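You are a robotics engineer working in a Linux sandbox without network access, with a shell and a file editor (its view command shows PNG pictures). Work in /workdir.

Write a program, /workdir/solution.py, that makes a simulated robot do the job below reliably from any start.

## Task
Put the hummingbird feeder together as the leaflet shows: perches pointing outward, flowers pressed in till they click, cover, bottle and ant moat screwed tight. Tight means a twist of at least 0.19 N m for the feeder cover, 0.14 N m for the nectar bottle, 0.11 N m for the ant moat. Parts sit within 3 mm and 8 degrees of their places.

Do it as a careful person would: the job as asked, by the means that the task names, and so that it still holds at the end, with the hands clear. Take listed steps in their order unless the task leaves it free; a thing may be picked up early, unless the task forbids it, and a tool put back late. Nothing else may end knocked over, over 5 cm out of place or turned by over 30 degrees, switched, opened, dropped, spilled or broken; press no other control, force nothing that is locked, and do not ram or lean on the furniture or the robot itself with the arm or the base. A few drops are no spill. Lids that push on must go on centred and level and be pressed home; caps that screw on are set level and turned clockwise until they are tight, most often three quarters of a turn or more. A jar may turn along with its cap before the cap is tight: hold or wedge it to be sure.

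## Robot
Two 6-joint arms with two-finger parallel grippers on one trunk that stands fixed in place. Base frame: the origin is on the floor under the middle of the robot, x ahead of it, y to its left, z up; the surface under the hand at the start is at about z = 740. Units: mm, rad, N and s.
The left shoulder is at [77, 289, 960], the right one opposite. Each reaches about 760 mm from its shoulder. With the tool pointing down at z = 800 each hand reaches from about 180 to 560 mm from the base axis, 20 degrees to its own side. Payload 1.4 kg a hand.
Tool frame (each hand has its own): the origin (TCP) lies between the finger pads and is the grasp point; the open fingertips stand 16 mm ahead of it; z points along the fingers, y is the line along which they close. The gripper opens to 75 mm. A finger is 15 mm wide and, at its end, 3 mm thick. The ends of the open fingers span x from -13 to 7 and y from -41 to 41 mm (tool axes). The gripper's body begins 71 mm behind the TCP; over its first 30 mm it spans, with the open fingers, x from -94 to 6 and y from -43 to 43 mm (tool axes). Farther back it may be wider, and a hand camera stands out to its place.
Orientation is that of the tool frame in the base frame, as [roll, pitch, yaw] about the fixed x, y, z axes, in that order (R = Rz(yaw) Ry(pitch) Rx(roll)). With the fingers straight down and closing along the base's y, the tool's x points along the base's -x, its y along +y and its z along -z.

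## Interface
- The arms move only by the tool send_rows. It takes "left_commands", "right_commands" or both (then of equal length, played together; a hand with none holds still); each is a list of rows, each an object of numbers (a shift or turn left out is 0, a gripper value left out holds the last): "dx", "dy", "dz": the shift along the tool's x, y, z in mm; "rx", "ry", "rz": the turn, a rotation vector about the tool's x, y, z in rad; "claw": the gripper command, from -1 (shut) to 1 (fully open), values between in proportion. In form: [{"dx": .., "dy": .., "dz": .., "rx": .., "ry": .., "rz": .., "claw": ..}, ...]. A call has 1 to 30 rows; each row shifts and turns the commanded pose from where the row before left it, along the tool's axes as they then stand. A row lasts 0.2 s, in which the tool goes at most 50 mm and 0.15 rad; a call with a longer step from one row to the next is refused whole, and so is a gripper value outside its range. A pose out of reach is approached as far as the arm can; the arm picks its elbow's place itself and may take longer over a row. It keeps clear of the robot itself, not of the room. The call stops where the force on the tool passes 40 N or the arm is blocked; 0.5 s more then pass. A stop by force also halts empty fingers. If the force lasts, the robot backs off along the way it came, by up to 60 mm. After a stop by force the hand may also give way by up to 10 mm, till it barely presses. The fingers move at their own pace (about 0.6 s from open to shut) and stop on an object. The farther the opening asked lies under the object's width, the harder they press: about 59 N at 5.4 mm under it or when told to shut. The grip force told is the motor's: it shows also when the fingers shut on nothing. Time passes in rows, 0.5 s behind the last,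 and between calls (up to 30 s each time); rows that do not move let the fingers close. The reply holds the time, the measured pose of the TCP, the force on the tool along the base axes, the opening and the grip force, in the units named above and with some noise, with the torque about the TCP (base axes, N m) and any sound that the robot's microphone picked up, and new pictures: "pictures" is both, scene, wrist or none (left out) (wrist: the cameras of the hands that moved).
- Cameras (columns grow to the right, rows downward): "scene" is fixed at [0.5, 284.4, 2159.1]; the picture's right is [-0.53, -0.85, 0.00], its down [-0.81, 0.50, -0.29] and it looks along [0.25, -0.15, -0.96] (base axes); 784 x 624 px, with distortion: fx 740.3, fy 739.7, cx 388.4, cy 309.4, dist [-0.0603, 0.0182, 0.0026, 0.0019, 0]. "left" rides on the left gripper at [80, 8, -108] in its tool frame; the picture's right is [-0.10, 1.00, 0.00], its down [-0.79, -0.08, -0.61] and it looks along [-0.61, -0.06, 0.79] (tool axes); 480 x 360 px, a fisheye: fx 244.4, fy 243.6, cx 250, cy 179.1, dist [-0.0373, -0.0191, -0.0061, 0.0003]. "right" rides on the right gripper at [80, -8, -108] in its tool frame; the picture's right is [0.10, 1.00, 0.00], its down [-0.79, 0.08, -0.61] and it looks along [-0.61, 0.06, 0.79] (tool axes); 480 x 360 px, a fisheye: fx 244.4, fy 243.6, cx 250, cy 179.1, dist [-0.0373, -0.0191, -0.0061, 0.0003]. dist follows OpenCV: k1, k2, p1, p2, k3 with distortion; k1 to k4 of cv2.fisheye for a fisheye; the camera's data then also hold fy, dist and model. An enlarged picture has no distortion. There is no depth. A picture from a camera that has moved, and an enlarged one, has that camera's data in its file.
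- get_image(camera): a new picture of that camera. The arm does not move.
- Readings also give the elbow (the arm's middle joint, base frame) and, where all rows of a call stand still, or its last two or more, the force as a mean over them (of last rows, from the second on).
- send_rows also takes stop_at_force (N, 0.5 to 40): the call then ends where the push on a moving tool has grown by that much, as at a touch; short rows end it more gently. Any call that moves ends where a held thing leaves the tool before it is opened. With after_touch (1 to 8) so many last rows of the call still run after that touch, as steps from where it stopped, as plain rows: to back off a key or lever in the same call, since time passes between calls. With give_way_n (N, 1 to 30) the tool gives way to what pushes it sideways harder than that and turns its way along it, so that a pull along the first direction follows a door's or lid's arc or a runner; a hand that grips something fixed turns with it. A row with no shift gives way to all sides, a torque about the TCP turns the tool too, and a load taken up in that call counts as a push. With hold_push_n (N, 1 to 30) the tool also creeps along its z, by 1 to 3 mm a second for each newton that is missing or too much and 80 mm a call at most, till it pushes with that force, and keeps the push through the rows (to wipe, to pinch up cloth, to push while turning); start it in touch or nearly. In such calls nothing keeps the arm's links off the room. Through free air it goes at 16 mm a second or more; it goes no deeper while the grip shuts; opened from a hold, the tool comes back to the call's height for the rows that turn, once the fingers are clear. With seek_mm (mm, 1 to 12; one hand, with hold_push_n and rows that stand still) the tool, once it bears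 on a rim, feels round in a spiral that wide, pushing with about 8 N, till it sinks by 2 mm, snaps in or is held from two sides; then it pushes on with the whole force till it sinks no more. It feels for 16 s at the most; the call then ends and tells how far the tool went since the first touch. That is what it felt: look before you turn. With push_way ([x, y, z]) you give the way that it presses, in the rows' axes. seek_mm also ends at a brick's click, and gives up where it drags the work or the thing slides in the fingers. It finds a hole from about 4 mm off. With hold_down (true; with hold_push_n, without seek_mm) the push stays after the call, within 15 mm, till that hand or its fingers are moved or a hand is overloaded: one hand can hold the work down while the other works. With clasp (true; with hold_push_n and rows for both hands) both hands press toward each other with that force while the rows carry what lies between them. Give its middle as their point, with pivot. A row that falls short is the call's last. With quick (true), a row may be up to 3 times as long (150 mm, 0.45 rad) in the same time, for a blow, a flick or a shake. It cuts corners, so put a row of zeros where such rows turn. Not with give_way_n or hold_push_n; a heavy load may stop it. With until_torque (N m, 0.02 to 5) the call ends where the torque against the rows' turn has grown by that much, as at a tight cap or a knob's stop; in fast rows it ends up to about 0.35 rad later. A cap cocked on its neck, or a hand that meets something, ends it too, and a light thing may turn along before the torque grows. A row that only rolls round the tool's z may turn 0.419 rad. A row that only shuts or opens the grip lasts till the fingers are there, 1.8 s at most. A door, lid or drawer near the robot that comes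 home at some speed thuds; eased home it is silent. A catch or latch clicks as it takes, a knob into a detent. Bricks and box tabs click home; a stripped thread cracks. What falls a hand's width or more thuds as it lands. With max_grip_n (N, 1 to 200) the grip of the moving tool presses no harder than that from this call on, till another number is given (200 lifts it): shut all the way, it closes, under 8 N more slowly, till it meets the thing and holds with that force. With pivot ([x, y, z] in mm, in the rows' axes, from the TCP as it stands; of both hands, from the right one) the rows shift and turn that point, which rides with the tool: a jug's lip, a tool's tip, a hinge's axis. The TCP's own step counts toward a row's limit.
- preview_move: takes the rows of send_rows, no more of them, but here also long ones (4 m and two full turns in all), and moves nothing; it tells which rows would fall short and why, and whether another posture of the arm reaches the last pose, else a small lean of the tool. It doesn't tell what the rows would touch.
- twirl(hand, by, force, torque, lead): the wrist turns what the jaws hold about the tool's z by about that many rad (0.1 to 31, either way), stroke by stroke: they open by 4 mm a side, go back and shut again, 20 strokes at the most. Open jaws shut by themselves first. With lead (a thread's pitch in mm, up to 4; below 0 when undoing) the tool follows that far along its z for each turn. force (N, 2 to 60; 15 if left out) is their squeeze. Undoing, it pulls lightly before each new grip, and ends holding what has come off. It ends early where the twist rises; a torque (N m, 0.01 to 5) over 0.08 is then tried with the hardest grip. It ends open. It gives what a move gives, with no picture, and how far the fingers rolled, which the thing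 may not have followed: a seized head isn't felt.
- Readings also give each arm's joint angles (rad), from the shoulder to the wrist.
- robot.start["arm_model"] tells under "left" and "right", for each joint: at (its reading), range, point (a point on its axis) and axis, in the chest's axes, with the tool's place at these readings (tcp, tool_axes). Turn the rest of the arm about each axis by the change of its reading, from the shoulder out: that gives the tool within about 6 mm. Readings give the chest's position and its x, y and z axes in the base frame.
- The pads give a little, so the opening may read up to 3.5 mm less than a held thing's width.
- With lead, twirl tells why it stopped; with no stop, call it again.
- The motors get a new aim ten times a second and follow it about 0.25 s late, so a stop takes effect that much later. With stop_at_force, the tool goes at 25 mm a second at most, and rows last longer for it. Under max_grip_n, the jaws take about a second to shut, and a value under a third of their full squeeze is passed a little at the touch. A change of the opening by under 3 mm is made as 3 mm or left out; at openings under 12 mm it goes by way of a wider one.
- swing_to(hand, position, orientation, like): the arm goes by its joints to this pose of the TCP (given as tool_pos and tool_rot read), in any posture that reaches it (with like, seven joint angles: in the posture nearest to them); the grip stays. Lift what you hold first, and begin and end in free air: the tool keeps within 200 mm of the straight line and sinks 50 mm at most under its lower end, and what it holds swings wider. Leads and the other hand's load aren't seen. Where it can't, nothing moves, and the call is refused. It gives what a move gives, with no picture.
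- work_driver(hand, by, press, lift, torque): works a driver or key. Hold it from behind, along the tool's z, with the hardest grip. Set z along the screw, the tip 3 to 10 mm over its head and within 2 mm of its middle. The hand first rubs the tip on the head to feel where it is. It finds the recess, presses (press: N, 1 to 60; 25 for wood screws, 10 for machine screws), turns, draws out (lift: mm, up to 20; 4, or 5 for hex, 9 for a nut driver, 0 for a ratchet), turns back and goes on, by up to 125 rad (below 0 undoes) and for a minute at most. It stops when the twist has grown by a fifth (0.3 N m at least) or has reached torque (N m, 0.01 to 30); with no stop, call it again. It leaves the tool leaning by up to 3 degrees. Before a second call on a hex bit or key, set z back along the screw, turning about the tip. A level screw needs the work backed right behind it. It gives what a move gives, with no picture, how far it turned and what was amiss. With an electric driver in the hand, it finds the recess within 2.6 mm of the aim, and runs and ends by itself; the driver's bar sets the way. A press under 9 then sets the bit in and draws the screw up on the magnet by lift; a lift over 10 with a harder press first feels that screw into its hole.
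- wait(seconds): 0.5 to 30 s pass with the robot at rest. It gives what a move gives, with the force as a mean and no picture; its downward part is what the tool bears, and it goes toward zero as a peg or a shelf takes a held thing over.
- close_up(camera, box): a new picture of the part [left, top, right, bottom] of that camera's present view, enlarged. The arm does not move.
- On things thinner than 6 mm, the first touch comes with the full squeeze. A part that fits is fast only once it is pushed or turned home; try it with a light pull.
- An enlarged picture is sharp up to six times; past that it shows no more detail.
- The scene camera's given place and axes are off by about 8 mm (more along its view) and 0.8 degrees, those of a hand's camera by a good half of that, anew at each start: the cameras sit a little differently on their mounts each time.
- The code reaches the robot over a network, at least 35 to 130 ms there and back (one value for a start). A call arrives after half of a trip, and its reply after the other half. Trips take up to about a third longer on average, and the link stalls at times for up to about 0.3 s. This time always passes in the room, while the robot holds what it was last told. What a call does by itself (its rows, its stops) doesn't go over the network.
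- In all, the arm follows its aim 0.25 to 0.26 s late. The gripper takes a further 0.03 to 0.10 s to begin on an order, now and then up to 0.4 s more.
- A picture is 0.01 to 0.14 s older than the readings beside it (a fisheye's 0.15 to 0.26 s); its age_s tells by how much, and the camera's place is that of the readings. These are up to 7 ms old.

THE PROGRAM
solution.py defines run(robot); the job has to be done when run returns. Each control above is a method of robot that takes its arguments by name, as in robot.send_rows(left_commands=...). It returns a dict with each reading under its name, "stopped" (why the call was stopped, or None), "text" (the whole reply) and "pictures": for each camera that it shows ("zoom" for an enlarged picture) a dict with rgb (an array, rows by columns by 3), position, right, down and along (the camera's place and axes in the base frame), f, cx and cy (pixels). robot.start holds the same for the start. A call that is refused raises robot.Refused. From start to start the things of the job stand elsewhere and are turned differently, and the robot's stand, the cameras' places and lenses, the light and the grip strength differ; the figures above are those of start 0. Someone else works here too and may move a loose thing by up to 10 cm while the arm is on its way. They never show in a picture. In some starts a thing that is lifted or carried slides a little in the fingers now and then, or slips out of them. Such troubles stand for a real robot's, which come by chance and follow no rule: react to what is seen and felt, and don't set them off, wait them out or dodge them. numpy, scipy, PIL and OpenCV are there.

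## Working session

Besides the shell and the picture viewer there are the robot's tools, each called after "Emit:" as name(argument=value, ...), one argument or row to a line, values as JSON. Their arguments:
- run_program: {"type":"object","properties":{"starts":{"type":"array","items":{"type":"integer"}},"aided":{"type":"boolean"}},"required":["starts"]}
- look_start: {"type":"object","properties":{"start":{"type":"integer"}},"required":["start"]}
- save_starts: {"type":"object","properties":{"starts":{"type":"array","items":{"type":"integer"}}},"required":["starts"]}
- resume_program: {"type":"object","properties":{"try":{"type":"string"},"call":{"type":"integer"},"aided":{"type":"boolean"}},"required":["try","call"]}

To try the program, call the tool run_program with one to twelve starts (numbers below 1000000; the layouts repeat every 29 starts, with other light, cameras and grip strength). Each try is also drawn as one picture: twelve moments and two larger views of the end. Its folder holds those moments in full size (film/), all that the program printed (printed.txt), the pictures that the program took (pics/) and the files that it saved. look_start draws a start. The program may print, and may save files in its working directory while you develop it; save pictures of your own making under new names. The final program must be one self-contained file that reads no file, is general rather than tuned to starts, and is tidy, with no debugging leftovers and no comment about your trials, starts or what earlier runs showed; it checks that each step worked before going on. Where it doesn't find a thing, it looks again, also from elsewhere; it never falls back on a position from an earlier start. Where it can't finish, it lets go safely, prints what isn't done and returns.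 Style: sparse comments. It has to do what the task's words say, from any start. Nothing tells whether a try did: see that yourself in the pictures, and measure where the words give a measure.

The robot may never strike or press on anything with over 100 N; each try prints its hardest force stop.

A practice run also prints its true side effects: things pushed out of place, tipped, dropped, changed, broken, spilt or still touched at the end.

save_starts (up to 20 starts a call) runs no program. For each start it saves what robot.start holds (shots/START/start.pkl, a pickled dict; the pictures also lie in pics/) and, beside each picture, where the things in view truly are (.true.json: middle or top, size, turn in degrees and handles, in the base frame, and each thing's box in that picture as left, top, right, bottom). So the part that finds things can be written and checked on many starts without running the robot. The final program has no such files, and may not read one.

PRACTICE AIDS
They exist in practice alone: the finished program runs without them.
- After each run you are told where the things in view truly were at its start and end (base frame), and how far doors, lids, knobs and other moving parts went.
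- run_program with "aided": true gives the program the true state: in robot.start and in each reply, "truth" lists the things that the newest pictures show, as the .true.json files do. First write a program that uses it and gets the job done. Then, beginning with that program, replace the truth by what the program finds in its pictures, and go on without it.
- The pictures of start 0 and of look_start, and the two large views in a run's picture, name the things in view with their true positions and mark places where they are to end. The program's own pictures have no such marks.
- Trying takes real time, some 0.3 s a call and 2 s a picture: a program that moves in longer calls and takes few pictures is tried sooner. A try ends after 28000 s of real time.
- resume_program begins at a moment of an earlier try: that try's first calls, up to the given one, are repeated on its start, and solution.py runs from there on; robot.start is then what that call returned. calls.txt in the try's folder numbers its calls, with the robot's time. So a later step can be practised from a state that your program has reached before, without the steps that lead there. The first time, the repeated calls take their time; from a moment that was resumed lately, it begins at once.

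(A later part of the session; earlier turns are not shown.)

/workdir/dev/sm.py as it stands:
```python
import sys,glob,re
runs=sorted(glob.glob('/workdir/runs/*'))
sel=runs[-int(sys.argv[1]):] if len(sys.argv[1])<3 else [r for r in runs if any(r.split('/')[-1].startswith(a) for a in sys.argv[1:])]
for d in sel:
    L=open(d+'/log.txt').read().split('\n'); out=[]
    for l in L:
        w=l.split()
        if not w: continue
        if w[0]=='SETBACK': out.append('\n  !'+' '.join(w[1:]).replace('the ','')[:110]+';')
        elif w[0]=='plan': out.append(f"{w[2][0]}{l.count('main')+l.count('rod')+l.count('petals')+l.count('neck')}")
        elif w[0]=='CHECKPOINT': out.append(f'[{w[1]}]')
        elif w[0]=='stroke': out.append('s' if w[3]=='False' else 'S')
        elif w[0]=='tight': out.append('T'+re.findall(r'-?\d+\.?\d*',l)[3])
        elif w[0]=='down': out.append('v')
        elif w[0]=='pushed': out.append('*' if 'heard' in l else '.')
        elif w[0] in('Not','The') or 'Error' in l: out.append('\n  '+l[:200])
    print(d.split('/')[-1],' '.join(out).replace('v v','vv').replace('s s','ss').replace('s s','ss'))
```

Emit:
run_program(
  starts=[19,20,21,22,23,24,25,26,27,28,29,7],
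  aided=true,
)

```text
start 19: the program ran to its end; ended at 1686 s after 961 calls; force stops 0; side effects: none; picture: runs/047_start19/film.png
truly, at the start (base frame, mm): feeder basin middle [495.0, 150.0, 754.0], turned -90.0 degrees; perch middle [575.0, 278.0, 746.0], turned -127.0 degrees; perch middle [315.0, 217.0, 746.0], turned -10.0 degrees; perch middle [331.0, 131.0, 746.0], turned -151.0 degrees; perch middle [624.0, 133.0, 746.0], turned -152.0 degrees; perch middle [292.0, 340.0, 746.0], turned -107.0 degrees; feeder cover middle [397.0, -116.0, 756.0], turned 97.0 degrees; feeding flower middle [585.0, 394.0, 750.0], turned 41.0 degrees; feeding flower middle [359.0, 583.0, 750.0], turned -7.0 degrees; feeding flower middle [364.0, 487.0, 750.0], turned 158.0 degrees; feeding flower middle [538.0, 385.0, 750.0], turned 171.0 degrees; feeding flower middle [362.0, 358.0, 750.0], turned -173.0 degrees; nectar bottle middle [475.0, -267.0, 768.0], turned 43.0 degrees; ant moat middle [313.0, 33.0, 762.0], turned 123.0 degrees; drying board middle [450.0, 440.0, 750.0], turned -90.0 degrees; bottle block middle [550.0, -100.0, 755.0], turned -90.0 degrees
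truly, at the end (base frame, mm): feeder basin middle [355.0, -85.0, 754.0], turned 64.0 degrees; perch middle [413.0, -17.0, 757.0], turned 47.0 degrees; perch middle [307.0, -3.0, 757.0], turned 118.0 degrees; perch middle [338.0, -173.0, 757.0], turned -97.0 degrees; perch middle [433.0, -122.0, 757.0], turned -25.0 degrees; perch middle [261.0, -99.0, 757.0], turned -170.0 degrees; feeder cover middle [351.0, -83.0, 776.0], turned -100.0 degrees; feeding flower middle [330.0, -122.0, 776.0], turned -91.0 degrees; feeding flower middle [381.0, -115.0, 776.0], turned -174.0 degrees; feeding flower middle [345.0, -40.0, 776.0], turned -14.0 degrees; feeding flower middle [307.0, -75.0, 776.0], turned 45.0 degrees; feeding flower middle [390.0, -64.0, 776.0], turned 170.0 degrees; nectar bottle middle [351.0, -83.0, 860.0], turned 67.0 degrees; ant moat middle [351.0, -83.0, 970.0], turned 139.0 degrees; drying board middle [450.0, 440.0, 750.0], turned -90.0 degrees
cpu 220 calls 961 None

start 20: the program ran to its end; ended at 292 s after 161 calls; force stops 0; side effects: none; picture: runs/047_start20/film.png
truly, at the start (base frame, mm): feeder basin middle [373.0, -131.0, 754.0], turned -3.0 degrees; perch middle [309.0, 223.0, 746.0], turned -72.0 degrees; perch middle [611.0, 50.0, 746.0], turned -82.0 degrees; perch middle [520.0, 260.0, 755.0], turned -176.0 degrees; perch middle [318.0, 294.0, 746.0], turned -67.0 degrees; perch middle [302.0, 8.0, 746.0], turned -80.0 degrees; feeder cover middle [377.0, -373.0, 756.0], turned 49.0 degrees; feeding flower middle [482.0, 66.0, 750.0], turned 166.0 degrees; feeding flower middle [483.0, 416.0, 750.0], turned -146.0 degrees; feeding flower middle [568.0, 153.0, 750.0], turned -44.0 degrees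; feeding flower middle [362.0, 429.0, 750.0], turned 74.0 degrees; feeding flower middle [553.0, 336.0, 750.0], turned 95.0 degrees; nectar bottle middle [628.0, -45.0, 768.0], turned -146.0 degrees; ant moat middle [517.0, -411.0, 762.0], turned -70.0 degrees; drying board middle [450.0, 240.0, 750.0], turned -92.0 degrees; bottle block middle [550.0, -300.0, 755.0], turned -90.0 degrees
truly, at the end (base frame, mm): feeder basin middle [378.0, -134.0, 754.0], turned -19.0 degrees; perch middle [309.0, 223.0, 746.0], turned -72.0 degrees; perch middle [609.0, 56.0, 746.0], turned -82.0 degrees; perch middle [520.0, 260.0, 755.0], turned -176.0 degrees; perch middle [318.0, 294.0, 746.0], turned -67.0 degrees; perch middle [350.0, -215.0, 757.0], turned -109.0 degrees; feeder cover middle [379.0, -129.0, 776.0], turned 73.0 degrees; feeding flower middle [482.0, 66.0, 750.0], turned 166.0 degrees; feeding flower middle [483.0, 416.0, 750.0], turned -146.0 degrees; feeding flower middle [568.0, 153.0, 750.0], turned -44.0 degrees; feeding flower middle [362.0, 429.0, 750.0], turned 74.0 degrees; feeding flower middle [553.0, 336.0, 750.0], turned 95.0 degrees; nectar bottle middle [612.0, -56.0, 768.0], turned -146.0 degrees; ant moat middle [517.0, -411.0, 762.0], turned -70.0 degrees; drying board middle [450.0, 240.0, 750.0], turned -92.0 degrees; bottle block middle [550.0, -300.0, 755.0], turned -90.0 degrees
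cpu 31 calls 161 None

start 21: the program ran to its end; ended at 1597 s after 823 calls; force stops 0; side effects: none; picture: runs/047_start21/film.png
truly, at the start (base frame, mm): feeder basin middle [512.0, 56.0, 754.0], turned 20.0 degrees; perch middle [291.0, 178.0, 746.0], turned 110.0 degrees; perch middle [681.0, 92.0, 746.0], turned 16.0 degrees; perch middle [298.0, 77.0, 746.0], turned -70.0 degrees; perch middle [661.0, 285.0, 746.0], turned 178.0 degrees; perch middle [317.0, 329.0, 746.0], turned 170.0 degrees; feeder cover middle [385.0, -157.0, 756.0], turned 84.0 degrees; feeding flower middle [349.0, 233.0, 750.0], turned 51.0 degrees; feeding flower middle [455.0, 524.0, 751.0], turned -165.0 degrees; feeding flower middle [362.0, 492.0, 750.0], turned 130.0 degrees; feeding flower middle [286.0, 6.0, 750.0], turned 130.0 degrees; feeding flower middle [357.0, 123.0, 750.0], turned -71.0 degrees; nectar bottle middle [400.0, -344.0, 768.0], turned 108.0 degrees; ant moat middle [663.0, -165.0, 762.0], turned -117.0 degrees; drying board middle [450.0, 340.0, 750.0], turned -90.0 degrees; bottle block middle [550.0, -200.0, 755.0], turned -90.0 degrees
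truly, at the end (base frame, mm): feeder basin middle [361.0, -148.0, 754.0], turned -149.0 degrees; perch middle [356.0, -243.0, 757.0], turned -95.0 degrees; perch middle [275.0, -174.0, 757.0], turned -166.0 degrees; perch middle [316.0, -75.0, 757.0], turned 122.0 degrees; perch middle [423.0, -83.0, 757.0], turned 50.0 degrees; perch middle [448.0, -188.0, 757.0], turned -22.0 degrees; feeder cover middle [363.0, -153.0, 776.0], turned 143.0 degrees; feeding flower middle [405.0, -167.0, 776.0], turned -159.0 degrees; feeding flower middle [321.0, -166.0, 776.0], turned 33.0 degrees; feeding flower middle [363.0, -197.0, 776.0], turned 117.0 degrees; feeding flower middle [338.0, -117.0, 776.0], turned 41.0 degrees; feeding flower middle [390.0, -117.0, 776.0], turned -39.0 degrees; nectar bottle middle [363.0, -153.0, 860.0], turned 12.0 degrees; ant moat middle [363.0, -153.0, 970.0], turned 85.0 degrees; drying board middle [450.0, 340.0, 750.0], turned -90.0 degrees
cpu 196 calls 823 None

start 22: the program ran to its end; ended at 544 s after 309 calls; force stops 0; side effects: none; picture: runs/047_start22/film.png
truly, at the start (base frame, mm): feeder basin middle [609.0, -29.0, 754.0], turned -51.0 degrees; perch middle [438.0, 368.0, 746.0], turned 90.0 degrees; perch middle [455.0, 146.0, 746.0], turned 16.0 degrees; perch middle [660.0, 393.0, 746.0], turned -49.0 degrees; perch middle [479.0, 443.0, 754.0], turned -75.0 degrees; perch middle [418.0, -39.0, 746.0], turned -163.0 degrees; feeder cover middle [454.0, -261.0, 756.0], turned -19.0 degrees; feeding flower middle [455.0, 263.0, 750.0], turned 148.0 degrees; feeding flower middle [679.0, 240.0, 750.0], turned 113.0 degrees; feeding flower middle [426.0, 30.0, 750.0], turned -42.0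 degrees; feeding flower middle [530.0, 456.0, 750.0], turned -152.0 degrees; feeding flower middle [446.0, 85.0, 750.0], turned -14.0 degrees; nectar bottle middle [736.0, -447.0, 768.0], turned 29.0 degrees; ant moat middle [480.0, -457.0, 762.0], turned 125.0 degrees; bottle block middle [602.0, -278.0, 755.0], turned -93.0 degrees; drying board middle [550.0, 290.0, 750.0], turned -90.0 degrees
truly, at the end (base frame, mm): feeder basin middle [443.0, -185.0, 754.0], turned -150.0 degrees; perch middle [357.0, -209.0, 757.0], turned -168.0 degrees; perch middle [506.0, -122.0, 757.0], turned 48.0 degrees; perch middle [546.0, 505.0, 753.0], turned 134.0 degrees; perch middle [479.0, 443.0, 754.0], turned -75.0 degrees; perch middle [400.0, -111.0, 757.0], turned 120.0 degrees; feeder cover middle [446.0, -190.0, 776.0], turned -130.0 degrees; feeding flower middle [455.0, 263.0, 750.0], turned 148.0 degrees; feeding flower middle [679.0, 240.0, 750.0], turned 113.0 degrees; feeding flower middle [426.0, 30.0, 750.0], turned -42.0 degrees; feeding flower middle [530.0, 456.0, 750.0], turned -152.0 degrees; feeding flower middle [446.0, 85.0, 750.0], turned -14.0 degrees; nectar bottle middle [736.0, -447.0, 768.0], turned 29.0 degrees; ant moat middle [480.0, -457.0, 762.0], turned 125.0 degrees; drying board middle [550.0, 290.0, 750.0], turned -90.0 degrees; bottle block middle [602.0, -278.0, 755.0], turned -93.0 degrees
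cpu 45 calls 309 None

start 23: the program ran to its end; ended at 691 s after 415 calls; force stops 0; side effects: none; picture: runs/047_start23/film.png
truly, at the start (base frame, mm): feeder basin middle [476.0, -14.0, 754.0], turned -156.0 degrees; perch middle [528.0, 142.0, 755.0], turned 70.0 degrees; perch middle [392.0, 207.0, 746.0], turned -99.0 degrees; perch middle [442.0, 468.0, 746.0], turned -117.0 degrees; perch middle [766.0, 248.0, 746.0], turned 34.0 degrees; perch middle [410.0, 368.0, 746.0], turned -88.0 degrees; feeder cover middle [485.0, -223.0, 756.0], turned -84.0 degrees; feeding flower middle [640.0, 120.0, 750.0], turned 98.0 degrees; feeding flower middle [473.0, 212.0, 750.0], turned -23.0 degrees; feeding flower middle [587.0, 462.0, 750.0], turned -116.0 degrees; feeding flower middle [382.0, 137.0, 750.0], turned 52.0 degrees; feeding flower middle [665.0, 172.0, 750.0], turned 89.0 degrees; nectar bottle middle [684.0, -93.0, 768.0], turned -113.0 degrees; ant moat middle [519.0, -362.0, 762.0], turned 166.0 degrees; drying board middle [550.0, 290.0, 750.0], turned -90.0 degrees
truly, at the end (base frame, mm): feeder basin middle [445.0, -175.0, 754.0], turned 154.0 degrees; perch middle [378.0, -116.0, 757.0], turned 136.0 degrees; perch middle [362.0, -222.0, 757.0], turned -152.0 degrees; perch middle [483.0, -98.0, 757.0], turned 63.0 degrees; perch middle [766.0, 248.0, 746.0], turned 34.0 degrees; perch middle [458.0, -269.0, 757.0], turned -80.0 degrees; feeder cover middle [443.0, -179.0, 776.0], turned -34.0 degrees; feeding flower middle [640.0, 120.0, 750.0], turned 98.0 degrees; feeding flower middle [473.0, 212.0, 750.0], turned -23.0 degrees; feeding flower middle [587.0, 462.0, 750.0], turned -116.0 degrees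; feeding flower middle [382.0, 137.0, 750.0], turned 52.0 degrees; feeding flower middle [665.0, 172.0, 750.0], turned 89.0 degrees; nectar bottle middle [684.0, -93.0, 768.0], turned -113.0 degrees; ant moat middle [519.0, -362.0, 762.0], turned 166.0 degrees; drying board middle [550.0, 290.0, 750.0], turned -90.0 degrees
cpu 72 calls 415 None

start 24: the program ran to its end; ended at 669 s after 359 calls; force stops 0; side effects: none; picture: runs/047_start24/film.png
truly, at the start (base frame, mm): feeder basin middle [518.0, -6.0, 754.0], turned -105.0 degrees; perch middle [350.0, 502.0, 746.0], turned -101.0 degrees; perch middle [300.0, 181.0, 746.0], turned -134.0 degrees; perch middle [530.0, 238.0, 752.0], turned -98.0 degrees; perch middle [351.0, -17.0, 746.0], turned -169.0 degrees; perch middle [598.0, 231.0, 746.0], turned -62.0 degrees; feeder cover middle [357.0, -211.0, 756.0], turned 81.0 degrees; feeding flower middle [318.0, 117.0, 750.0], turned 160.0 degrees; feeding flower middle [375.0, 338.0, 752.0], turned 116.0 degrees; feeding flower middle [296.0, 303.0, 750.0], turned -15.0 degrees; feeding flower middle [545.0, 441.0, 750.0], turned 20.0 degrees; feeding flower middle [283.0, -41.0, 750.0], turned -110.0 degrees; nectar bottle middle [678.0, -350.0, 768.0], turned -101.0 degrees; ant moat middle [385.0, -432.0, 762.0], turned 26.0 degrees; drying board middle [450.0, 290.0, 750.0], turned -90.0 degrees
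truly, at the end (base frame, mm): feeder basin middle [330.0, -33.0, 754.0], turned -97.0 degrees; perch middle [318.0, 56.0, 757.0], turned 101.0 degrees; perch middle [415.0, 10.0, 757.0], turned 29.0 degrees; perch middle [530.0, 238.0, 752.0], turned -98.0 degrees; perch middle [297.0, -116.0, 757.0], turned -115.0 degrees; perch middle [401.0, -96.0, 757.0], turned -43.0 degrees; feeder cover middle [335.0, -33.0, 776.0], turned 79.0 degrees; feeding flower middle [318.0, 117.0, 750.0], turned 160.0 degrees; feeding flower middle [375.0, 338.0, 752.0], turned 116.0 degrees; feeding flower middle [296.0, 303.0, 750.0], turned -15.0 degrees; feeding flower middle [545.0, 441.0, 750.0], turned 20.0 degrees; feeding flower middle [487.0, -222.0, 750.0], turned -12.0 degrees; nectar bottle middle [678.0, -350.0, 768.0], turned -101.0 degrees; ant moat middle [385.0, -432.0, 762.0], turned 26.0 degrees; drying board middle [450.0, 290.0, 750.0], turned -90.0 degrees; bottle block middle [599.0, -300.0, 755.0], turned -61.0 degrees
cpu 76 calls 359 None

start 25: the program ran to its end; ended at 1767 s after 1201 calls; force stops 0; side effects: feeder bottle is still touched; picture: runs/047_start25/film.png
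truly, at the start (base frame, mm): feeder basin middle [513.0, 18.0, 754.0], turned 0.0 degrees; perch middle [383.0, 201.0, 746.0], turned -20.0 degrees; perch middle [431.0, 545.0, 746.0], turned -166.0 degrees; perch middle [391.0, 65.0, 746.0], turned 91.0 degrees; perch middle [652.0, 107.0, 746.0], turned 91.0 degrees; perch middle [639.0, -6.0, 746.0], turned -123.0 degrees; feeder cover middle [383.0, -323.0, 756.0], turned -174.0 degrees; feeding flower middle [343.0, 351.0, 750.0], turned 173.0 degrees; feeding flower middle [403.0, 402.0, 750.0], turned 126.0 degrees; feeding flower middle [657.0, 196.0, 750.0], turned -107.0 degrees; feeding flower middle [613.0, 436.0, 750.0], turned 127.0 degrees; feeding flower middle [371.0, 486.0, 750.0], turned -47.0 degrees; nectar bottle middle [649.0, -275.0, 768.0], turned -160.0 degrees; ant moat middle [512.0, -298.0, 762.0], turned -29.0 degrees; drying board middle [499.0, 328.0, 750.0], turned -92.0 degrees; bottle block middle [607.0, -183.0, 755.0], turned -102.0 degrees
truly, at the end (base frame, mm): feeder basin middle [402.0, -104.0, 754.0], turned 44.0 degrees; perch middle [355.0, -180.0, 757.0], turned -118.0 degrees; perch middle [461.0, -165.0, 757.0], turned -46.0 degrees; perch middle [385.0, -10.0, 757.0], turned 99.0 degrees; perch middle [479.0, -59.0, 757.0], turned 27.0 degrees; perch middle [309.0, -84.0, 757.0], turned 170.0 degrees; feeder cover middle [398.0, -100.0, 776.0], turned 60.0 degrees; feeding flower middle [380.0, -60.0, 776.0], turned 162.0 degrees; feeding flower middle [389.0, -143.0, 776.0], turned 58.0 degrees; feeding flower middle [354.0, -104.0, 776.0], turned -134.0 degrees; feeding flower middle [430.0, -70.0, 776.0], turned 59.0 degrees; feeding flower middle [436.0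, -122.0, 776.0], turned -101.0 degrees; nectar bottle middle [400.0, -99.0, 898.0], turned 136.0 degrees; ant moat middle [512.0, -298.0, 762.0], turned -29.0 degrees; bottle block middle [607.0, -183.0, 755.0], turned -102.0 degrees; drying board middle [499.0, 328.0, 750.0], turned -92.0 degrees
cpu 229 calls 1201 CAPPED

start 26: the program ran to its end; ended at 2113 s after 1201 calls; force stops 5, the hardest at 40 N; side effects: none; picture: runs/047_start26/film.png
truly, at the start (base frame, mm): feeder basin middle [485.0, -21.0, 754.0], turned 1.0 degrees; perch middle [350.0, 379.0, 746.0], turned -96.0 degrees; perch middle [540.0, 455.0, 746.0], turned 100.0 degrees; perch middle [409.0, 170.0, 746.0], turned -2.0 degrees; perch middle [369.0, 302.0, 746.0], turned 157.0 degrees; perch middle [555.0, -159.0, 746.0], turned 50.0 degrees; feeder cover middle [411.0, -326.0, 756.0], turned 172.0 degrees; feeding flower middle [617.0, 311.0, 750.0], turned -110.0 degrees; feeding flower middle [344.0, 137.0, 750.0], turned 77.0 degrees; feeding flower middle [335.0, -55.0, 750.0], turned -105.0 degrees; feeding flower middle [590.0, 239.0, 750.0], turned 140.0 degrees; feeding flower middle [633.0, 168.0, 750.0], turned 101.0 degrees; nectar bottle middle [616.0, -395.0, 768.0], turned 147.0 degrees; ant moat middle [664.0, -47.0, 762.0], turned -145.0 degrees; drying board middle [500.0, 240.0, 750.0], turned -90.0 degrees; bottle block middle [607.0, -283.0, 755.0], turned -111.0 degrees
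truly, at the end (base frame, mm): feeder basin middle [419.0, -115.0, 754.0], turned 159.0 degrees; perch middle [341.0, -170.0, 757.0], turned -146.0 degrees; perch middle [346.0, -63.0, 757.0], turned 142.0 degrees; perch middle [508.0, -124.0, 757.0], turned -2.0 degrees; perch middle [441.0, -208.0, 757.0], turned -75.0 degrees; perch middle [450.0, -35.0, 757.0], turned 70.0 degrees; feeder cover middle [417.0, -120.0, 776.0], turned 75.0 degrees; feeding flower middle [376.0, -136.0, 776.0], turned 147.0 degrees; feeding flower middle [390.0, -86.0, 776.0], turned -39.0 degrees; feeding flower middle [441.0, -83.0, 776.0], turned -3.0 degrees; feeding flower middle [460.0, -131.0, 776.0], turned 69.0 degrees; feeding flower middle [420.0, -164.0, 776.0], turned -18.0 degrees; nectar bottle middle [417.0, -120.0, 860.0], turned 67.0 degrees; ant moat middle [417.0, -120.0, 970.0], turned 82.0 degrees; bottle block middle [607.0, -283.0, 755.0], turned -111.0 degrees; drying board middle [500.0, 240.0, 750.0], turned -90.0 degrees
cpu 382 calls 1201 CAPPED

start 27: the program ran to its end; ended at 172 s after 91 calls; force stops 0; side effects: none; picture: runs/047_start27/film.png
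truly, at the start (base frame, mm): feeder basin middle [624.0, 101.0, 754.0], turned -107.0 degrees; perch middle [620.0, 488.0, 755.0], turned 136.0 degrees; perch middle [416.0, 240.0, 746.0], turned 32.0 degrees; perch middle [464.0, 405.0, 746.0], turned 115.0 degrees; perch middle [390.0, 506.0, 746.0], turned -178.0 degrees; perch middle [415.0, 132.0, 746.0], turned 100.0 degrees; feeder cover middle [436.0, -250.0, 756.0], turned 23.0 degrees; feeding flower middle [459.0, 453.0, 750.0], turned -2.0 degrees; feeding flower middle [566.0, 557.0, 750.0], turned 149.0 degrees; feeding flower middle [382.0, 328.0, 750.0], turned 84.0 degrees; feeding flower middle [409.0, 383.0, 750.0], turned 155.0 degrees; feeding flower middle [645.0, 347.0, 750.0], turned 80.0 degrees; nectar bottle middle [414.0, 33.0, 768.0], turned 80.0 degrees; ant moat middle [501.0, -108.0, 762.0], turned 80.0 degrees; drying board middle [550.0, 390.0, 750.0], turned -90.0 degrees
truly, at the end (base frame, mm): feeder basin middle [624.0, 101.0, 754.0], turned -107.0 degrees; perch middle [620.0, 488.0, 755.0], turned 136.0 degrees; perch middle [416.0, 240.0, 746.0], turned 32.0 degrees; perch middle [464.0, 405.0, 746.0], turned 115.0 degrees; perch middle [390.0, 506.0, 746.0], turned -178.0 degrees; perch middle [415.0, 132.0, 746.0], turned 100.0 degrees; feeder cover middle [436.0, -250.0, 756.0], turned 23.0 degrees; feeding flower middle [459.0, 453.0, 750.0], turned -2.0 degrees; feeding flower middle [566.0, 557.0, 750.0], turned 149.0 degrees; feeding flower middle [382.0, 328.0, 750.0], turned 84.0 degrees; feeding flower middle [409.0, 383.0, 750.0], turned 155.0 degrees; feeding flower middle [645.0, 347.0, 750.0], turned 80.0 degrees; nectar bottle middle [414.0, 33.0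, 768.0], turned 80.0 degrees; ant moat middle [501.0, -108.0, 762.0], turned 80.0 degrees; drying board middle [550.0, 390.0, 750.0], turned -90.0 degrees
cpu 20 calls 91 None

start 28: the program ran to its end; ended at 1880 s after 1126 calls; force stops 0; side effects: none; picture: runs/047_start28/film.png
truly, at the start (base frame, mm): feeder basin middle [499.0, -63.0, 754.0], turned -85.0 degrees; perch middle [621.0, 128.0, 746.0], turned 21.0 degrees; perch middle [300.0, 369.0, 746.0], turned -178.0 degrees; perch middle [429.0, 377.0, 746.0], turned -114.0 degrees; perch middle [339.0, -17.0, 746.0], turned -150.0 degrees; perch middle [326.0, 54.0, 746.0], turned -144.0 degrees; feeder cover middle [420.0, -322.0, 756.0], turned 92.0 degrees; feeding flower middle [352.0, 240.0, 750.0], turned -121.0 degrees; feeding flower middle [499.0, 352.0, 750.0], turned 68.0 degrees; feeding flower middle [532.0, 67.0, 750.0], turned -60.0 degrees; feeding flower middle [630.0, -36.0, 750.0], turned -11.0 degrees; feeding flower middle [305.0, 139.0, 750.0], turned -29.0 degrees; nectar bottle middle [727.0, -461.0, 768.0], turned -62.0 degrees; ant moat middle [579.0, -448.0, 762.0], turned -9.0 degrees; drying board middle [450.0, 190.0, 750.0], turned -90.0 degrees; bottle block middle [619.0, -323.0, 755.0], turned -97.0 degrees
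truly, at the end (base frame, mm): feeder basin middle [368.0, -124.0, 754.0], turned -146.0 degrees; perch middle [456.0, -160.0, 757.0], turned -20.0 degrees; perch middle [284.0, -154.0, 757.0], turned -163.0 degrees; perch middle [427.0, -57.0, 757.0], turned 52.0 degrees; perch middle [320.0, -53.0, 757.0], turned 124.0 degrees; perch middle [368.0, -219.0, 757.0], turned -92.0 degrees; feeder cover middle [371.0, -128.0, 776.0], turned -142.0 degrees; feeding flower middle [413.0, -140.0, 776.0], turned -144.0 degrees; feeding flower middle [330.0, -143.0, 776.0], turned 71.0 degrees; feeding flower middle [372.0, -172.0, 776.0], turned -173.0 degrees; feeding flower middle [344.0, -93.0, 776.0], turned 28.0 degrees; feeding flower middle [396.0, -92.0, 776.0], turned -36.0 degrees; nectar bottle middle [371.0, -128.0, 860.0], turned 75.0 degrees; drying board middle [450.0, 190.0, 750.0], turned -90.0 degrees; bottle block middle [619.0, -323.0, 755.0], turned -97.0 degrees
cpu 263 calls 1126 None

start 29: the program ran to its end; ended at 1933 s after 1120 calls; force stops 0; side effects: none; picture: runs/047_start29/film.png
truly, at the start (base frame, mm): feeder basin middle [478.0, -58.0, 754.0], turned 28.0 degrees; perch middle [257.0, 315.0, 746.0], turned 84.0 degrees; perch middle [253.0, 96.0, 746.0], turned -163.0 degrees; perch middle [328.0, 168.0, 754.0], turned -70.0 degrees; perch middle [314.0, -17.0, 746.0], turned 77.0 degrees; perch middle [562.0, 385.0, 746.0], turned 41.0 degrees; feeder cover middle [332.0, -322.0, 756.0], turned 85.0 degrees; feeding flower middle [482.0, 348.0, 750.0], turned -105.0 degrees; feeding flower middle [545.0, 152.0, 750.0], turned 124.0 degrees; feeding flower middle [277.0, 367.0, 750.0], turned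 63.0 degrees; feeding flower middle [244.0, -76.0, 750.0], turned 86.0 degrees; feeding flower middle [531.0, 212.0, 750.0], turned 172.0 degrees; nectar bottle middle [539.0, -229.0, 827.0], turned -28.0 degrees; ant moat middle [548.0, -431.0, 762.0], turned -108.0 degrees; drying board middle [400.0, 240.0, 750.0], turned -90.0 degrees; bottle block middle [563.0, -311.0, 755.0], turned -98.0 degrees
truly, at the end (base frame, mm): feeder basin middle [274.0, -96.0, 754.0], turned 121.0 degrees; perch middle [339.0, -158.0, 757.0], turned -41.0 degrees; perch middle [248.0, -10.0, 757.0], turned 104.0 degrees; perch middle [235.0, -183.0, 757.0], turned -112.0 degrees; perch middle [179.0, -92.0, 757.0], turned 176.0 degrees; perch middle [348.0, -51.0, 757.0], turned 32.0 degrees; feeder cover middle [270.0, -99.0, 776.0], turned 153.0 degrees; feeding flower middle [238.0, -68.0, 776.0], turned -172.0 degrees; feeding flower middle [313.0, -105.0, 776.0], turned -156.0 degrees; feeding flower middle [290.0, -59.0, 776.0], turned -161.0 degrees; feeding flower middle [231.0, -119.0, 776.0], turned 32.0 degrees; feeding flower middle [277.0, -142.0, 776.0], turned 160.0 degrees; nectar bottle middle [270.0, -99.0, 860.0], turned 114.0 degrees; ant moat middle [270.0, -99.0, 970.0], turned -88.0 degrees; drying board middle [400.0, 240.0, 750.0], turned -90.0 degrees; bottle block middle [563.0, -311.0, 755.0], turned -98.0 degrees
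cpu 221 calls 1120 None

start 7: the program ran to its end; ended at 1857 s after 1201 calls; force stops 0; side effects: feeder moat is still touched; picture: runs/047_start7/film.png
truly, at the start (base frame, mm): feeder basin middle [431.0, 130.0, 754.0], turned 88.0 degrees; perch middle [346.0, 370.0, 746.0], turned 28.0 degrees; perch middle [311.0, 534.0, 746.0], turned -166.0 degrees; perch middle [539.0, 573.0, 746.0], turned 147.0 degrees; perch middle [494.0, 329.0, 761.0], turned 1.0 degrees; perch middle [300.0, 99.0, 746.0], turned -83.0 degrees; feeder cover middle [356.0, -94.0, 756.0], turned 169.0 degrees; feeding flower middle [307.0, 245.0, 750.0], turned 111.0 degrees; feeding flower middle [397.0, 546.0, 750.0], turned 85.0 degrees; feeding flower middle [391.0, 465.0, 750.0], turned -112.0 degrees; feeding flower middle [557.0, 285.0, 750.0], turned 136.0 degrees; feeding flower middle [551.0, 403.0, 750.0], turned -38.0 degrees; nectar bottle middle [601.0, -121.0, 827.0], turned 0.0 degrees; ant moat middle [479.0, -329.0, 762.0], turned 14.0 degrees; drying board middle [472.0, 381.0, 750.0], turned -89.0 degrees; bottle block middle [558.0, -55.0, 755.0], turned -122.0 degrees
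truly, at the end (base frame, mm): feeder basin middle [377.0, -68.0, 754.0], turned -179.0 degrees; perch middle [431.0, -147.0, 757.0], turned -54.0 degrees; perch middle [376.0, 17.0, 757.0], turned 90.0 degrees; perch middle [324.0, -148.0, 757.0], turned -126.0 degrees; perch middle [290.0, -47.0, 757.0], turned 162.0 degrees; perch middle [463.0, -45.0, 757.0], turned 19.0 degrees; feeder cover middle [377.0, -74.0, 776.0], turned -28.0 degrees; feeding flower middle [370.0, -30.0, 776.0], turned 130.0 degrees; feeding flower middle [356.0, -113.0, 776.0], turned -82.0 degrees; feeding flower middle [407.0, -105.0, 776.0], turned -85.0 degrees; feeding flower middle [416.0, -54.0, 776.0], turned -106.0 degrees; feeding flower middle [333.0, -66.0, 776.0], turned -146.0 degrees; nectar bottle middle [377.0, -74.0, 860.0], turned 113.0 degrees; ant moat middle [376.0, -74.0, 970.0], turned 156.0 degrees; bottle block middle [558.0, -55.0, 755.0], turned -122.0 degrees; drying board middle [457.0, 410.0, 750.0], turned -90.0 degrees
cpu 304 calls 1201 CAPPED
```

```bash
cd /workdir/dev; python sm.py 047 | cut -c1-300 | sed 's/p1 p1 vv \. //g; s/f1 f1 vv \* //g'
```

```text
047_start19 [51] c1 c1 m1 m1 b1 b1 c1 c1 vv s S s T20.52 [180] [217] p1 p1 vv vv . [285] [324] [358] s [395] [433] f1 
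  !439 flower is not where it was; f1 f2 [485] [517] [546] f1 f2 f2 f2 [633] b1 b1 
  !644 right arm wasstopped: stopped in row 9 (right hand): held thing left tool; commanded pose is now measured; b1 b1 
  !658 right arm wasstopped: stopped in row 8 (right hand): held thing left tool; commanded pose is now measured; b1 b1 vv ssss S s T10.97 [800] m1 m1 vv ssssss S s T162.16 [954] 
  The feeder is put together.
047_start20 [49] c1 c1 vv s S s T20.5 [109] [135] p2 
  !145 no way was found to take perch to its place; 
  !146 no way was found to take perch to its place; 
  !147 no way was found to take perch to its place; 
  !148 no way was found to take perch to its place; 
  !149 no way was found to take perch to its place; 
  !150 no way was found to take perch to its place; 
  !151 no way was found to take perch to its place; 
  !152 no way was found to take perch to its place; 
  !153 no way was found to take perch to its place; 
  !154 no way was found to take perch to its place; 
  !155 no way was found to take perch to its place; 
  Not finished: no way was found to take the perch to its place. Not fitted: perch, perch, perch, perch, flower, flower, flower, flower, flower, bottle, moat
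047_start21 [48] c1 c1 b1 b1 c1 c1 vv s S s T20.55 [141] [164] [188] p2 p2 [237] p2 p2 [283] s [335] [365] [399] [426] [461] f2 f2 [505] b1 b1 vv ssss S s T10.44 [643] m2 m2 m1 m1 
  !677 right arm wasstopped: out of reach; m1 vv sssssss S s T162.27 [816] 
  The feeder is put together.
047_start22 [49] c1 c1 b1 b1 c1 c1 vv s S s T20.64 [145] [173] p2 p2 [218] p2 p2 [271] s p2 
  !294 no way was found to take perch to its place; 
  !295 no way was found to take perch to its place; 
  !296 no way was found to take perch to its place; 
  !297 no way was found to take perch to its place; 
  !298 no way was found to take perch to its place; 
  !299 no way was found to take perch to its place; 
  !300 no way was found to take perch to its place; 
  !301 no way was found to take perch to its place; 
  !302 no way was found to take perch to its place; 
  !303 no way was found to take perch to its place; 
  !304 no way was found to take perch to its place; 
  Not finished: no way was found to take the perch to its place. Not fitted: perch, perch, flower, flower, flower, flower, flower, bottle, moat
047_start23 [49] c1 c1 b1 b1 c1 c1 vv s S s T20.64 [154] [182] [219] 
  !219 no way was found to take perch to its place; p2 p2 p1 p1 vv v . [285] p2 p2 p1 p1 vv vv v . [414] 
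  !415 no way was found to take perch to its place; 
  !415 no way was found to take perch to its place; 
  !415 no way was found to take perch to its place; 
  !415 no way was found to take perch to its place; 
  !415 no way was found to take perch to its place; 
  !415 no way was found to take perch to its place; 
  !415 no way was found to take perch to its place; 
  !415 no way was found to take perch to its place; 
  Not finished: no way was found to take the perch to its place. Not fitted: perch, flower, flower, flower, flower, flower, bottle, moat
047_start24 [50] p1 p1 f1 f1 b1 b1 c1 c1 vv s S s T20.61 [168] [196] [224] 
  !224 no way was found to take perch to its place; p2 p2 [273] [298] 
  !304 no way was found to take perch to its place; 
  !312 no way was found to take perch to its place; 
  !319 no way was found to take perch to its place; 
  !326 no way was found to take perch to its place; 
  !333 no way was found to take perch to its place; 
  !340 no way was found to take perch to its place; 
  !348 no way was found to take perch to its place; 
  !356 no way was found to take perch to its place; 
  Not finished: no way was found to take the perch to its place. Not fitted: perch, flower, flower, flower, flower, flower, bottle, moat
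047_start25 [51] b1 b1 c1 c1 vv s S s T20.68 [131] [169] p1 p1 p1 p1 vv vv . [275] p1 p2 [325] p1 
  !335 grip on perch failed; p2 p2 [394] p1 p1 p1 p1 vv vv vv vv v 
  !665 perch did not go in; p1 vv vv vv vv vv . [941] f1 f1 vv vv * [1010] [1049] f3 f3 f2 f2 [1117] [1156] [1185] b1 b1 
  Not finished: capped
047_start26 [49] f1 f1 b1 b1 c1 c1 vv s S s T20.55 [146] p2 p2 [190] s p1 p1 vv v . [256] [289] [313] s p1 p2 [373] [408] [447] f1 
  !455 left arm wasstopped: stopped in row 4 (left hand): force on tool passed its limit at 40 N (readings are f; f1 
  !457 left arm wasstopped: stopped in row 2 (left hand): force on tool passed its limit at 40 N (readings are f; f1 
  !459 left arm wasstopped: stopped in row 2 (left hand): force on tool passed its limit at 40 N (readings are f; f2 
  !471 left arm wasstopped: stopped in row 4 (left hand): force on tool passed its limit at 40 N (readings are f; [509] [550] f2 f2 f1 f1 vv v * [624] b1 b1 vv vv vv vv v 
  !885 bottle did not go in; b1 vv ssss S s T11.03 [1012] m2 m2 m1 m1 m1 m1 vv ssssssss S s T163.09 [1193] 
  Not finished: capped
047_start27 [53] 
  !53 no way was found to take cover to its place; 
  !57 no way was found to take cover to its place; 
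  !62 no way was found to take cover to its place; 
  !67 no way was found to take cover to its place; 
  !72 no way was found to take cover to its place; 
  !77 no way was found to take cover to its place; 
  !82 no way was found to take cover to its place; 
  !87 no way was found to take cover to its place; 
  Not finished: no way was found to take the cover to its place. Not fitted: cover, perch, perch, perch, perch, perch, flower, flower, flower, flower, flower, bottle, moat
047_start28 [50] p1 p1 b1 b1 c1 c1 vv s S s T20.56 [150] [179] p2 p2 p2 p1 p1 vv v . [249] [275] p2 p2 p1 p1 vv v . [332] s [374] [403] f2 f2 [456] [497] [535] f1 
  !537 flower is not where it was; [584] b2 b2 b1 b1 vv ssss S s T11.79 [733] m1 m1 vv vv vv vv v 
  !974 moat did not go in; m1 vv ssssss S s T162.09 [1118] 
  The feeder is put together.
047_start29 [85] p1 p1 f1 f1 b1 b1 c1 c1 
  !153 right arm wasstopped: stopped in row 13 (right hand): held thing left tool; commanded pose is now measure; c1 c1 c1 c1 vv s S s T20.12 [236] p1 p1 vv v . [281] p2 p2 [331] p1 p1 p1 p1 p1 vv vv vv . [471] s p1 p1 vv v . [522] p2 p2 p1 p2 p1 p1 vv v . [600] [638] f1 f1 vv 
  !682 flower is not where it was; [725] f1 [772] [804] b1 b1 
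  !822 left arm wasstopped: out of reach; b1 vv ssss S s T11.3 [952] m1 m1 vv ssssss S s T162.44 [1113] 
  The feeder is put together.
047_start7 [54] c1 c1 b1 b1 c1 c1 vv s S s T20.66 [155] [188] p1 p1 vv 
  !246 left arm wasstopped: out of reach; p1 vv . [266] p1 p1 vv vv v . [419] [447] [492] [521] [548] f1 [585] f1 [618] f3 [649] b1 b1 vv ssss S s T10.72 [780] m1 m1 vv vv vv vv v 
  !1030 moat did not go in; m1 vv v ssssssss S 
  Not finished: capped
```

```bash
cd /workdir/dev; export OMP_NUM_THREADS=1; ./seg 047_start20 135 147 170; ./seg 047_start22 280 296 170 | tail -14;  ./seg 047_start27 40 58 170 | tail -12; cat t15.py | head -50
```

```text
 look 135 right perch True [ 1.66 0. 0.93 70.82] [ 346.8 -217.1 756.7] 0.5
 check perch True [-0.26 0.39 0.58 0.43 0.18 -0.18]
CHECKPOINT 135 None
 plan 135 perch [('left', 'main', 53, 53, ([359., 58., 763.])), ('right', 'main', 17, 10, ([355., -62., 775.]))]
 look 138 left perch True [ 7.81 0. 0.77 24.03] [608.4 47. 744.9] 26.9
 around bottle [0.56 1.61]
 look 141 left perch None [ 0.72 17.75 -1.18] [608.4 47. 744.9] 26.9
 aimed 142 [ 0.82 0.27 -0.26 -0.23 0.35 -0.3 ]
 gripped 143 perch 15.1 15.6 0.0 [8.0, 0.3, 3.5]
 look 145 left perch True [1.09 0. 0.6 4.15] [609.2 46.7 764.8] 29.4
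SETBACK 145 no way was found to take the perch to its place
SETBACK 146 no way was found to take the perch to its place
SETBACK 147 no way was found to take the perch to its place
 refind 282 [ 0.98 243.16 -1.25]
 stroke 282 112.5 False Mz 0.18 height 20.7 [ 450.11 -193.03] 
 plan 282 perch [('left', 'main', 53, 53, ([421., 184., 764.])), ('right', 'main', 37, 10, ([ 441., -273., 775.]))]
 look 285 left perch None [ 0.7 16.53 -1.94] [665. 387.7 746. ] 27.0
 around board [ 0.15 -22.25]
 look 288 left perch None [ 0.68 13.49 -4.23] [665. 387.7 746. ] 27.0
 aimed 291 [ 0.73 -0.67 -0.5 0.09 0.19 -0.06]
 gripped 292 perch 15.0 15.6 0.1 [-0.6, 0.8, 2.1]
 look 294 left perch True [ 0.95 0. 0.45 -8.69] [666.2 389.4 762.9] 29.5
SETBACK 294 no way was found to take the perch to its place
SETBACK 295 no way was found to take the perch to its place
SETBACK 296 no way was found to take the perch to its place
 look 46 right basin True [ 4.88 0. 0.99 144.08] [629.2 103.6 753.3] 0.0
 look 48 right basin True [ 5.64 0. 0.99 135.21] [629.1 103.2 753.3] 0.0
 look 50 right cover True [ 1.58 0. 0.98 173.76] [ 430.2 -249.5 754.6] 0.0
 look 52 right basin True [ 3.87 0. 1. 136.84] [629.3 103. 753.3] 0.0
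CHECKPOINT 53 None
site [ 424.66 -173.32] [624.11 101.21]
SETBACK 53 no way was found to take the cover to its place
site [ 424.66 -173.32] [624.11 101.21]
 look 55 right cover True [ 3.05 0. 0.99 200.29] [ 430.5 -249.1 754.6] 0.0
 look 57 right cover True [ 1.55 0. 0.97 196.3 ] [ 430.3 -249.3 754.6] 0.0
SETBACK 57 no way was found to take the cover to its place
site [ 424.6 -173.32] [623.77 100.78]
from fake import *
import sys
import lib,time
g=all_grips(); lib.all_grips=lambda:g
def takes(job,t):
    P=job.planner; room=job.room; out=[]
    for arm in room.arms:
        ob=room.obstacles(arm,t,parked=True)
        for grip in P.grips[t.shape]:
            tools=t.pose()@grip.poses; s=P.strain(arm,tools,grip.opening)[0]
            out+=[(c+grip.cost/2,arm,grip,tool,ob) for c,tool in zip(s,tools) if np.isfinite(c)]
    out.sort(key=lambda o:o[0]); good=[]
    for c,arm,grip,tool,ob in out[:600]:
        k=P.crowding(arm,tool,grip.opening,ob)
        if np.isfinite(k): good.append((round(c+k,1),grip.kind,round(180-tilt(tool))))
        if len(good)>1: break
    return len(out),good
def turned(job,t):
    if t.shape not in PLACES: return False
    import io,contextlib
    b=job.room.basin; old=b.local; job.hover=lambda c:(None,None)
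    def stroke(arm,c,ring,angle,p): b.local=b.local@turn(Z,-angle); return 0,angle
    job.stroke=stroke
    with contextlib.redirect_stdout(io.StringIO()): job.present(t)
    return b.local is not old
def whole(k):
    t0=time.time()
    job=fake(k,Builder); room=job.room; P=job.planner; p=P.reserved=job.site(); bad=[]; n=[]
    for t in job.loose():
        if t is not room.cover and norm(moved(t.pose(),t.shape.surface)[:,:2]-p).min()<FEEDER_RADIUS-8:
            try: t.hang(None,(lambda m:m[-1][3]@inverse(inverse(t.pose())@m[0][2]))(P.plan(t,P.rests(t))),np.eye(6))
            except Setback: bad.append('clear-'+t.shape.name)
    try: P.plan(room.basin,[(shift(*p,TABLE)@turn(Z,y),0) for y in range(0,72,12)])
    except Setback: bad.append('basin')
    room.basin.hang(None,shift(*p,TABLE),np.eye(6))
    room.cover.hang(room.basin,room.basin.pose()@shift(z=20.6),np.eye(6))
    for shape in list(HEIGHTS)[1:]:
        todo=[t for t in room.known() if t.shape is shape]
        for rnd in range(2):
          for t in sorted(todo,key=lambda t:norm(t.middle()[:2]-p)):
            par=job.parent(t); h=HEIGHTS[shape][1]
            try: a=turned(job,t); c,m=P.cheapest(t,job.seats(t)); m or P.plan(t,job.seats(t)); n.append(' '+'s'*a+shape.name[0]+str(len(m))+'R'*(m[0][1].kind=='rough')+'/%d'%(180-tilt(m[-1][3])+.5)+('!%d'%c if c>12*len(m)+2 else ''))
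            except Setback:
                if not rnd: continue
                a=min(room.arms,key=lambda a:norm(a.shoulder[:2,3]-t.middle()[:2])); o=t.middle()[:2]-a.shoulder[:2,3]
                bad.append('%s(%.0f %.0f r%.0f y%.0f t%.0f %s)'%(t.shape.name[:2],*t.middle()[:2],norm(o),(yaw(t.pose())-np.degrees(np.arctan2(o[1],o[0]))+180)%360-180,tilt(t.pose()),takes(job,t)))
            t.hang(par,min([s for s,_ in job.seats(t)],key=lambda s:gap(s,m[-1][3])[0])@shift(z=HEIGHTS[shape][2]-h),np.eye(6)); t.fitted=True; todo.remove(t)
    n.append(' arcs '+' '.join(str([max(len(job.arc(a,t,l)) for a in room.arms) for l in (0,12,24)]) for t in (room.moat,)))
    print(k,p.round().astype(int),''.join(n),*bad,'%ds'%(time.time()-t0),flush=True)
if __name__=='__main__':
```

```bash
cd /workdir/dev; export OMP_NUM_THREADS=1; tail -5 t15.py; cat fake.py; (python t15.py 0 1 2 3 4 5 6 7 8 9 10 11 12 13 14 > /tmp/a.txt 2>&1 &  python t15.py 15 16 17 18 19 20 21 22 23 24 25 26 27 28 > /tmp/b.txt 2>&1; wait); cat /tmp/a.txt /tmp/b.txt | sed -E 's#/[0-9]+##g' | cut -c1-220
```

```text
            t.hang(par,min([s for s,_ in job.seats(t)],key=lambda s:gap(s,m[-1][3])[0])@shift(z=HEIGHTS[shape][2]-h),np.eye(6)); t.fitted=True; todo.remove(t)
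    n.append(' arcs '+' '.join(str([max(len(job.arc(a,t,l)) for a in room.arms) for l in (0,12,24)]) for t in (room.moat,)))
    print(k,p.round().astype(int),''.join(n),*bad,'%ds'%(time.time()-t0),flush=True)
if __name__=='__main__':
    for k in (map(int,sys.argv[1:]) if sys.argv[1:] else range(29)): whole(k)
from exp import *
from truth import truth
class FR:
    n=0
    def __init__(s,k): s.start=pickle.load(open(f'/workdir/shots/{k}/start.pkl','rb'))
def fake(k,cls):
    job=cls(FR(k)); room=job.room
    for name,c,yaw,tl in truth(k):
        t=next((t for t in room.things if t.shape.name==name and not t.known),None)
        if t is None: continue
        way=turn(Z,yaw)@turn(Y,tl); p=t.shape.resting(way,c)
        if t.shape in(PERCH,FLOWER) and c[2]>t.shape.centre@p[2,:3]+p[2,3]+3.5: p[2,3]=c[2]-t.shape.centre@p[2,:3]
        if t.shape is BASIN: p=way.copy(); p[:3,3]=c[0],c[1],TABLE
        t.hang(None,p,np.eye(6)); t.known=True
    room.footprints=[t.corners() for t in room.known()]
    return job
if __name__=='__main__':
    import lib
    g=all_grips(); lib.all_grips=lambda:g
    for k in range(29):
        job=fake(k,Builder); p,arm=job.site(); room=job.room
        near=[t.shape.name[:2] for t in room.known(room.basin,room.board,room.block) if norm(moved(t.pose(),t.shape.surface)[:,:2]-p).min()<FEEDER_RADIUS]
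        d=job.dbg[arm.side]
        print(k,len(room.known()),arm.side,'cost %.1f'%d[0],d[1].round(),'free %.0f inside %.0f spare %.1f across %.0f reach %.0f'%d[2:],near)
0 [295 -82]  p2 p1 p2R sp1 p2 f1 f1 f1 f1 f1 b1 m1 arcs [30, 30, 27] 14s
1 [369 -61]  p1 p2 p1 p1 p2 f1 f1 f1 f1 f1 b2 m1 arcs [9, 27, 25] 5s
2 [291 -82]  p1 p1 p2 sp2 p2 f1 f1 f1 f1 f1 b2 m1 arcs [30, 30, 27] 6s
3 [374  44]  p1 p1 p1 p2 p2 f1 f1 f1 f1 f1 b1 m1 arcs [5, 24, 23] 5s
Traceback (most recent call last):
  File "/workdir/dev/t15.py", line 51, in <module>
    for k in (map(int,sys.argv[1:]) if sys.argv[1:] else range(29)): whole(k)
                                                                     ~~~~~^^^
  File "/workdir/dev/t15.py", line 47, in whole
    t.hang(par,min([s for s,_ in job.seats(t)],key=lambda s:gap(s,m[-1][3])[0])@shift(z=HEIGHTS[shape][2]-h),np.eye(6)); t.fitted=True; todo.remove(t)
               ~~~^^^^^^^^^^^^^^^^^^^^^^^^^^^^^^^^^^^^^^^^^^^^^^^^^^^^^^^^^^^^^
  File "/workdir/dev/t15.py", line 47, in <lambda>
    t.hang(par,min([s for s,_ in job.seats(t)],key=lambda s:gap(s,m[-1][3])[0])@shift(z=HEIGHTS[shape][2]-h),np.eye(6)); t.fitted=True; todo.remove(t)
                                                                  ~^^^^
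TypeError: 'NoneType' object is not subscriptable
15 [ 411 -112]  p1 p1 p1 p2 p2 f1 f1 f1 f1 f2 b1 m1 arcs [7, 25, 24] 10s
Traceback (most recent call last):
  File "/workdir/dev/t15.py", line 51, in <module>
    for k in (map(int,sys.argv[1:]) if sys.argv[1:] else range(29)): whole(k)
                                                                     ~~~~~^^^
  File "/workdir/dev/t15.py", line 47, in whole
    t.hang(par,min([s for s,_ in job.seats(t)],key=lambda s:gap(s,m[-1][3])[0])@shift(z=HEIGHTS[shape][2]-h),np.eye(6)); t.fitted=True; todo.remove(t)
               ~~~^^^^^^^^^^^^^^^^^^^^^^^^^^^^^^^^^^^^^^^^^^^^^^^^^^^^^^^^^^^^^
  File "/workdir/dev/t15.py", line 47, in <lambda>
    t.hang(par,min([s for s,_ in job.seats(t)],key=lambda s:gap(s,m[-1][3])[0])@shift(z=HEIGHTS[shape][2]-h),np.eye(6)); t.fitted=True; todo.remove(t)
                                                                  ~^^^^
TypeError: 'NoneType' object is not subscriptable
```

```bash
cd /workdir/dev; export OMP_NUM_THREADS=1; sed -i 's/key=lambda s:gap(s,m\[-1\]\[3\])\[0\])/key=lambda s:gap(s,m[-1][3])[0] if m else 0)/' t15.py; cat > b15 <<'E'
#!/bin/bash
export OMP_NUM_THREADS=1
(python t15.py 0 1 2 3 4 5 6 7 8 9 10 11 12 13 14 > /tmp/a.txt 2>&1 &  python t15.py 15 16 17 18 19 20 21 22 23 24 25 26 27 28 > /tmp/b.txt 2>&1; wait); cat /tmp/a.txt /tmp/b.txt | sed -E 's#/[0-9]+##g; s/ f1//g; s/ p1//g; s/arcs \[[0-9, ]*\]//' | cut -c1-220
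E
chmod +x b15; ./b15
```

```text
0 [295 -82]  p2 p2R sp1 p2 b1 m1  15s
1 [369 -61]  p2 p2 b2 m1  5s
2 [291 -82]  p2 sp2 p2 b2 m1  6s
3 [374  44]  p2 p2 b1 m1  5s
4 [ 392 -119]  p2 p2 p2 p2 f2R f2R!26 m1  bo(633 -253 r575 y166 t90 (11, [])) 93s
5 [ 337 -134]  p2 p2 b1 m1  4s
6 [302 -43]  p2 p2 sp2 p2 b1 m1  7s
7 [357 -47]  b1 m1  1s
8 [331 -55]  p2!14 p2 p2 b1 m1  3s
9 [363 -55]  p2 p2 f2 b1 m1  10s
10 [342  53]  p2 sp1 b1 m1  2s
11 [293 -52]  sp1 sp1 b1 m1  5s
12 [358 -43]  p2 p2 b2 m1  2s
13 [354 -43]  p2 p2 b2 m1  4s
14 [342 -53]  p2 sp1 b1 m1  3s
15 [ 411 -112]  p2 p2 f2 b1 m1  11s
16 [ 430 -113]  p2R p2R p2 p2 b2 m1!14  fl(593 268 r534 y129 t53 (76, [])) 108s
17 [ 395 -114]  p2 sp1 p2 f2 sf1 b1 m1  11s
18 [351  47]  p2 sp1 b1 m1  2s
19 [338 -56]  sp1 p2 b1 m1  3s
20 [ 373 -131]  p2 sp1 p2 b1 m1  6s
21 [336 -70]  p2 p2 sp1 f2 b1 m1  13s
22 [ 440 -180]  p2 p2 sp2 p2 f2 f2 b2 m1  13s
23 [ 428 -138]  sp1!16 f2R f2 f2 b2 m1  pe(766 248 r708 y38 t27 (0, [])) 62s
24 [339 -20]  p2 p2 sp1 b2 m1  4s
25 [384 -87]  p2 p2 sp1!16 f3 b1 m1  28s
26 [391 -83]  p2 sp1!16 b1 m1  7s
27 [ 436 -174]  p2 p3 sp1 p3 sf1!16 f2 f2 b1 m1  26s
28 [346 -98]  p2 p2 p2 p2 f2 b2 m2  11s
```

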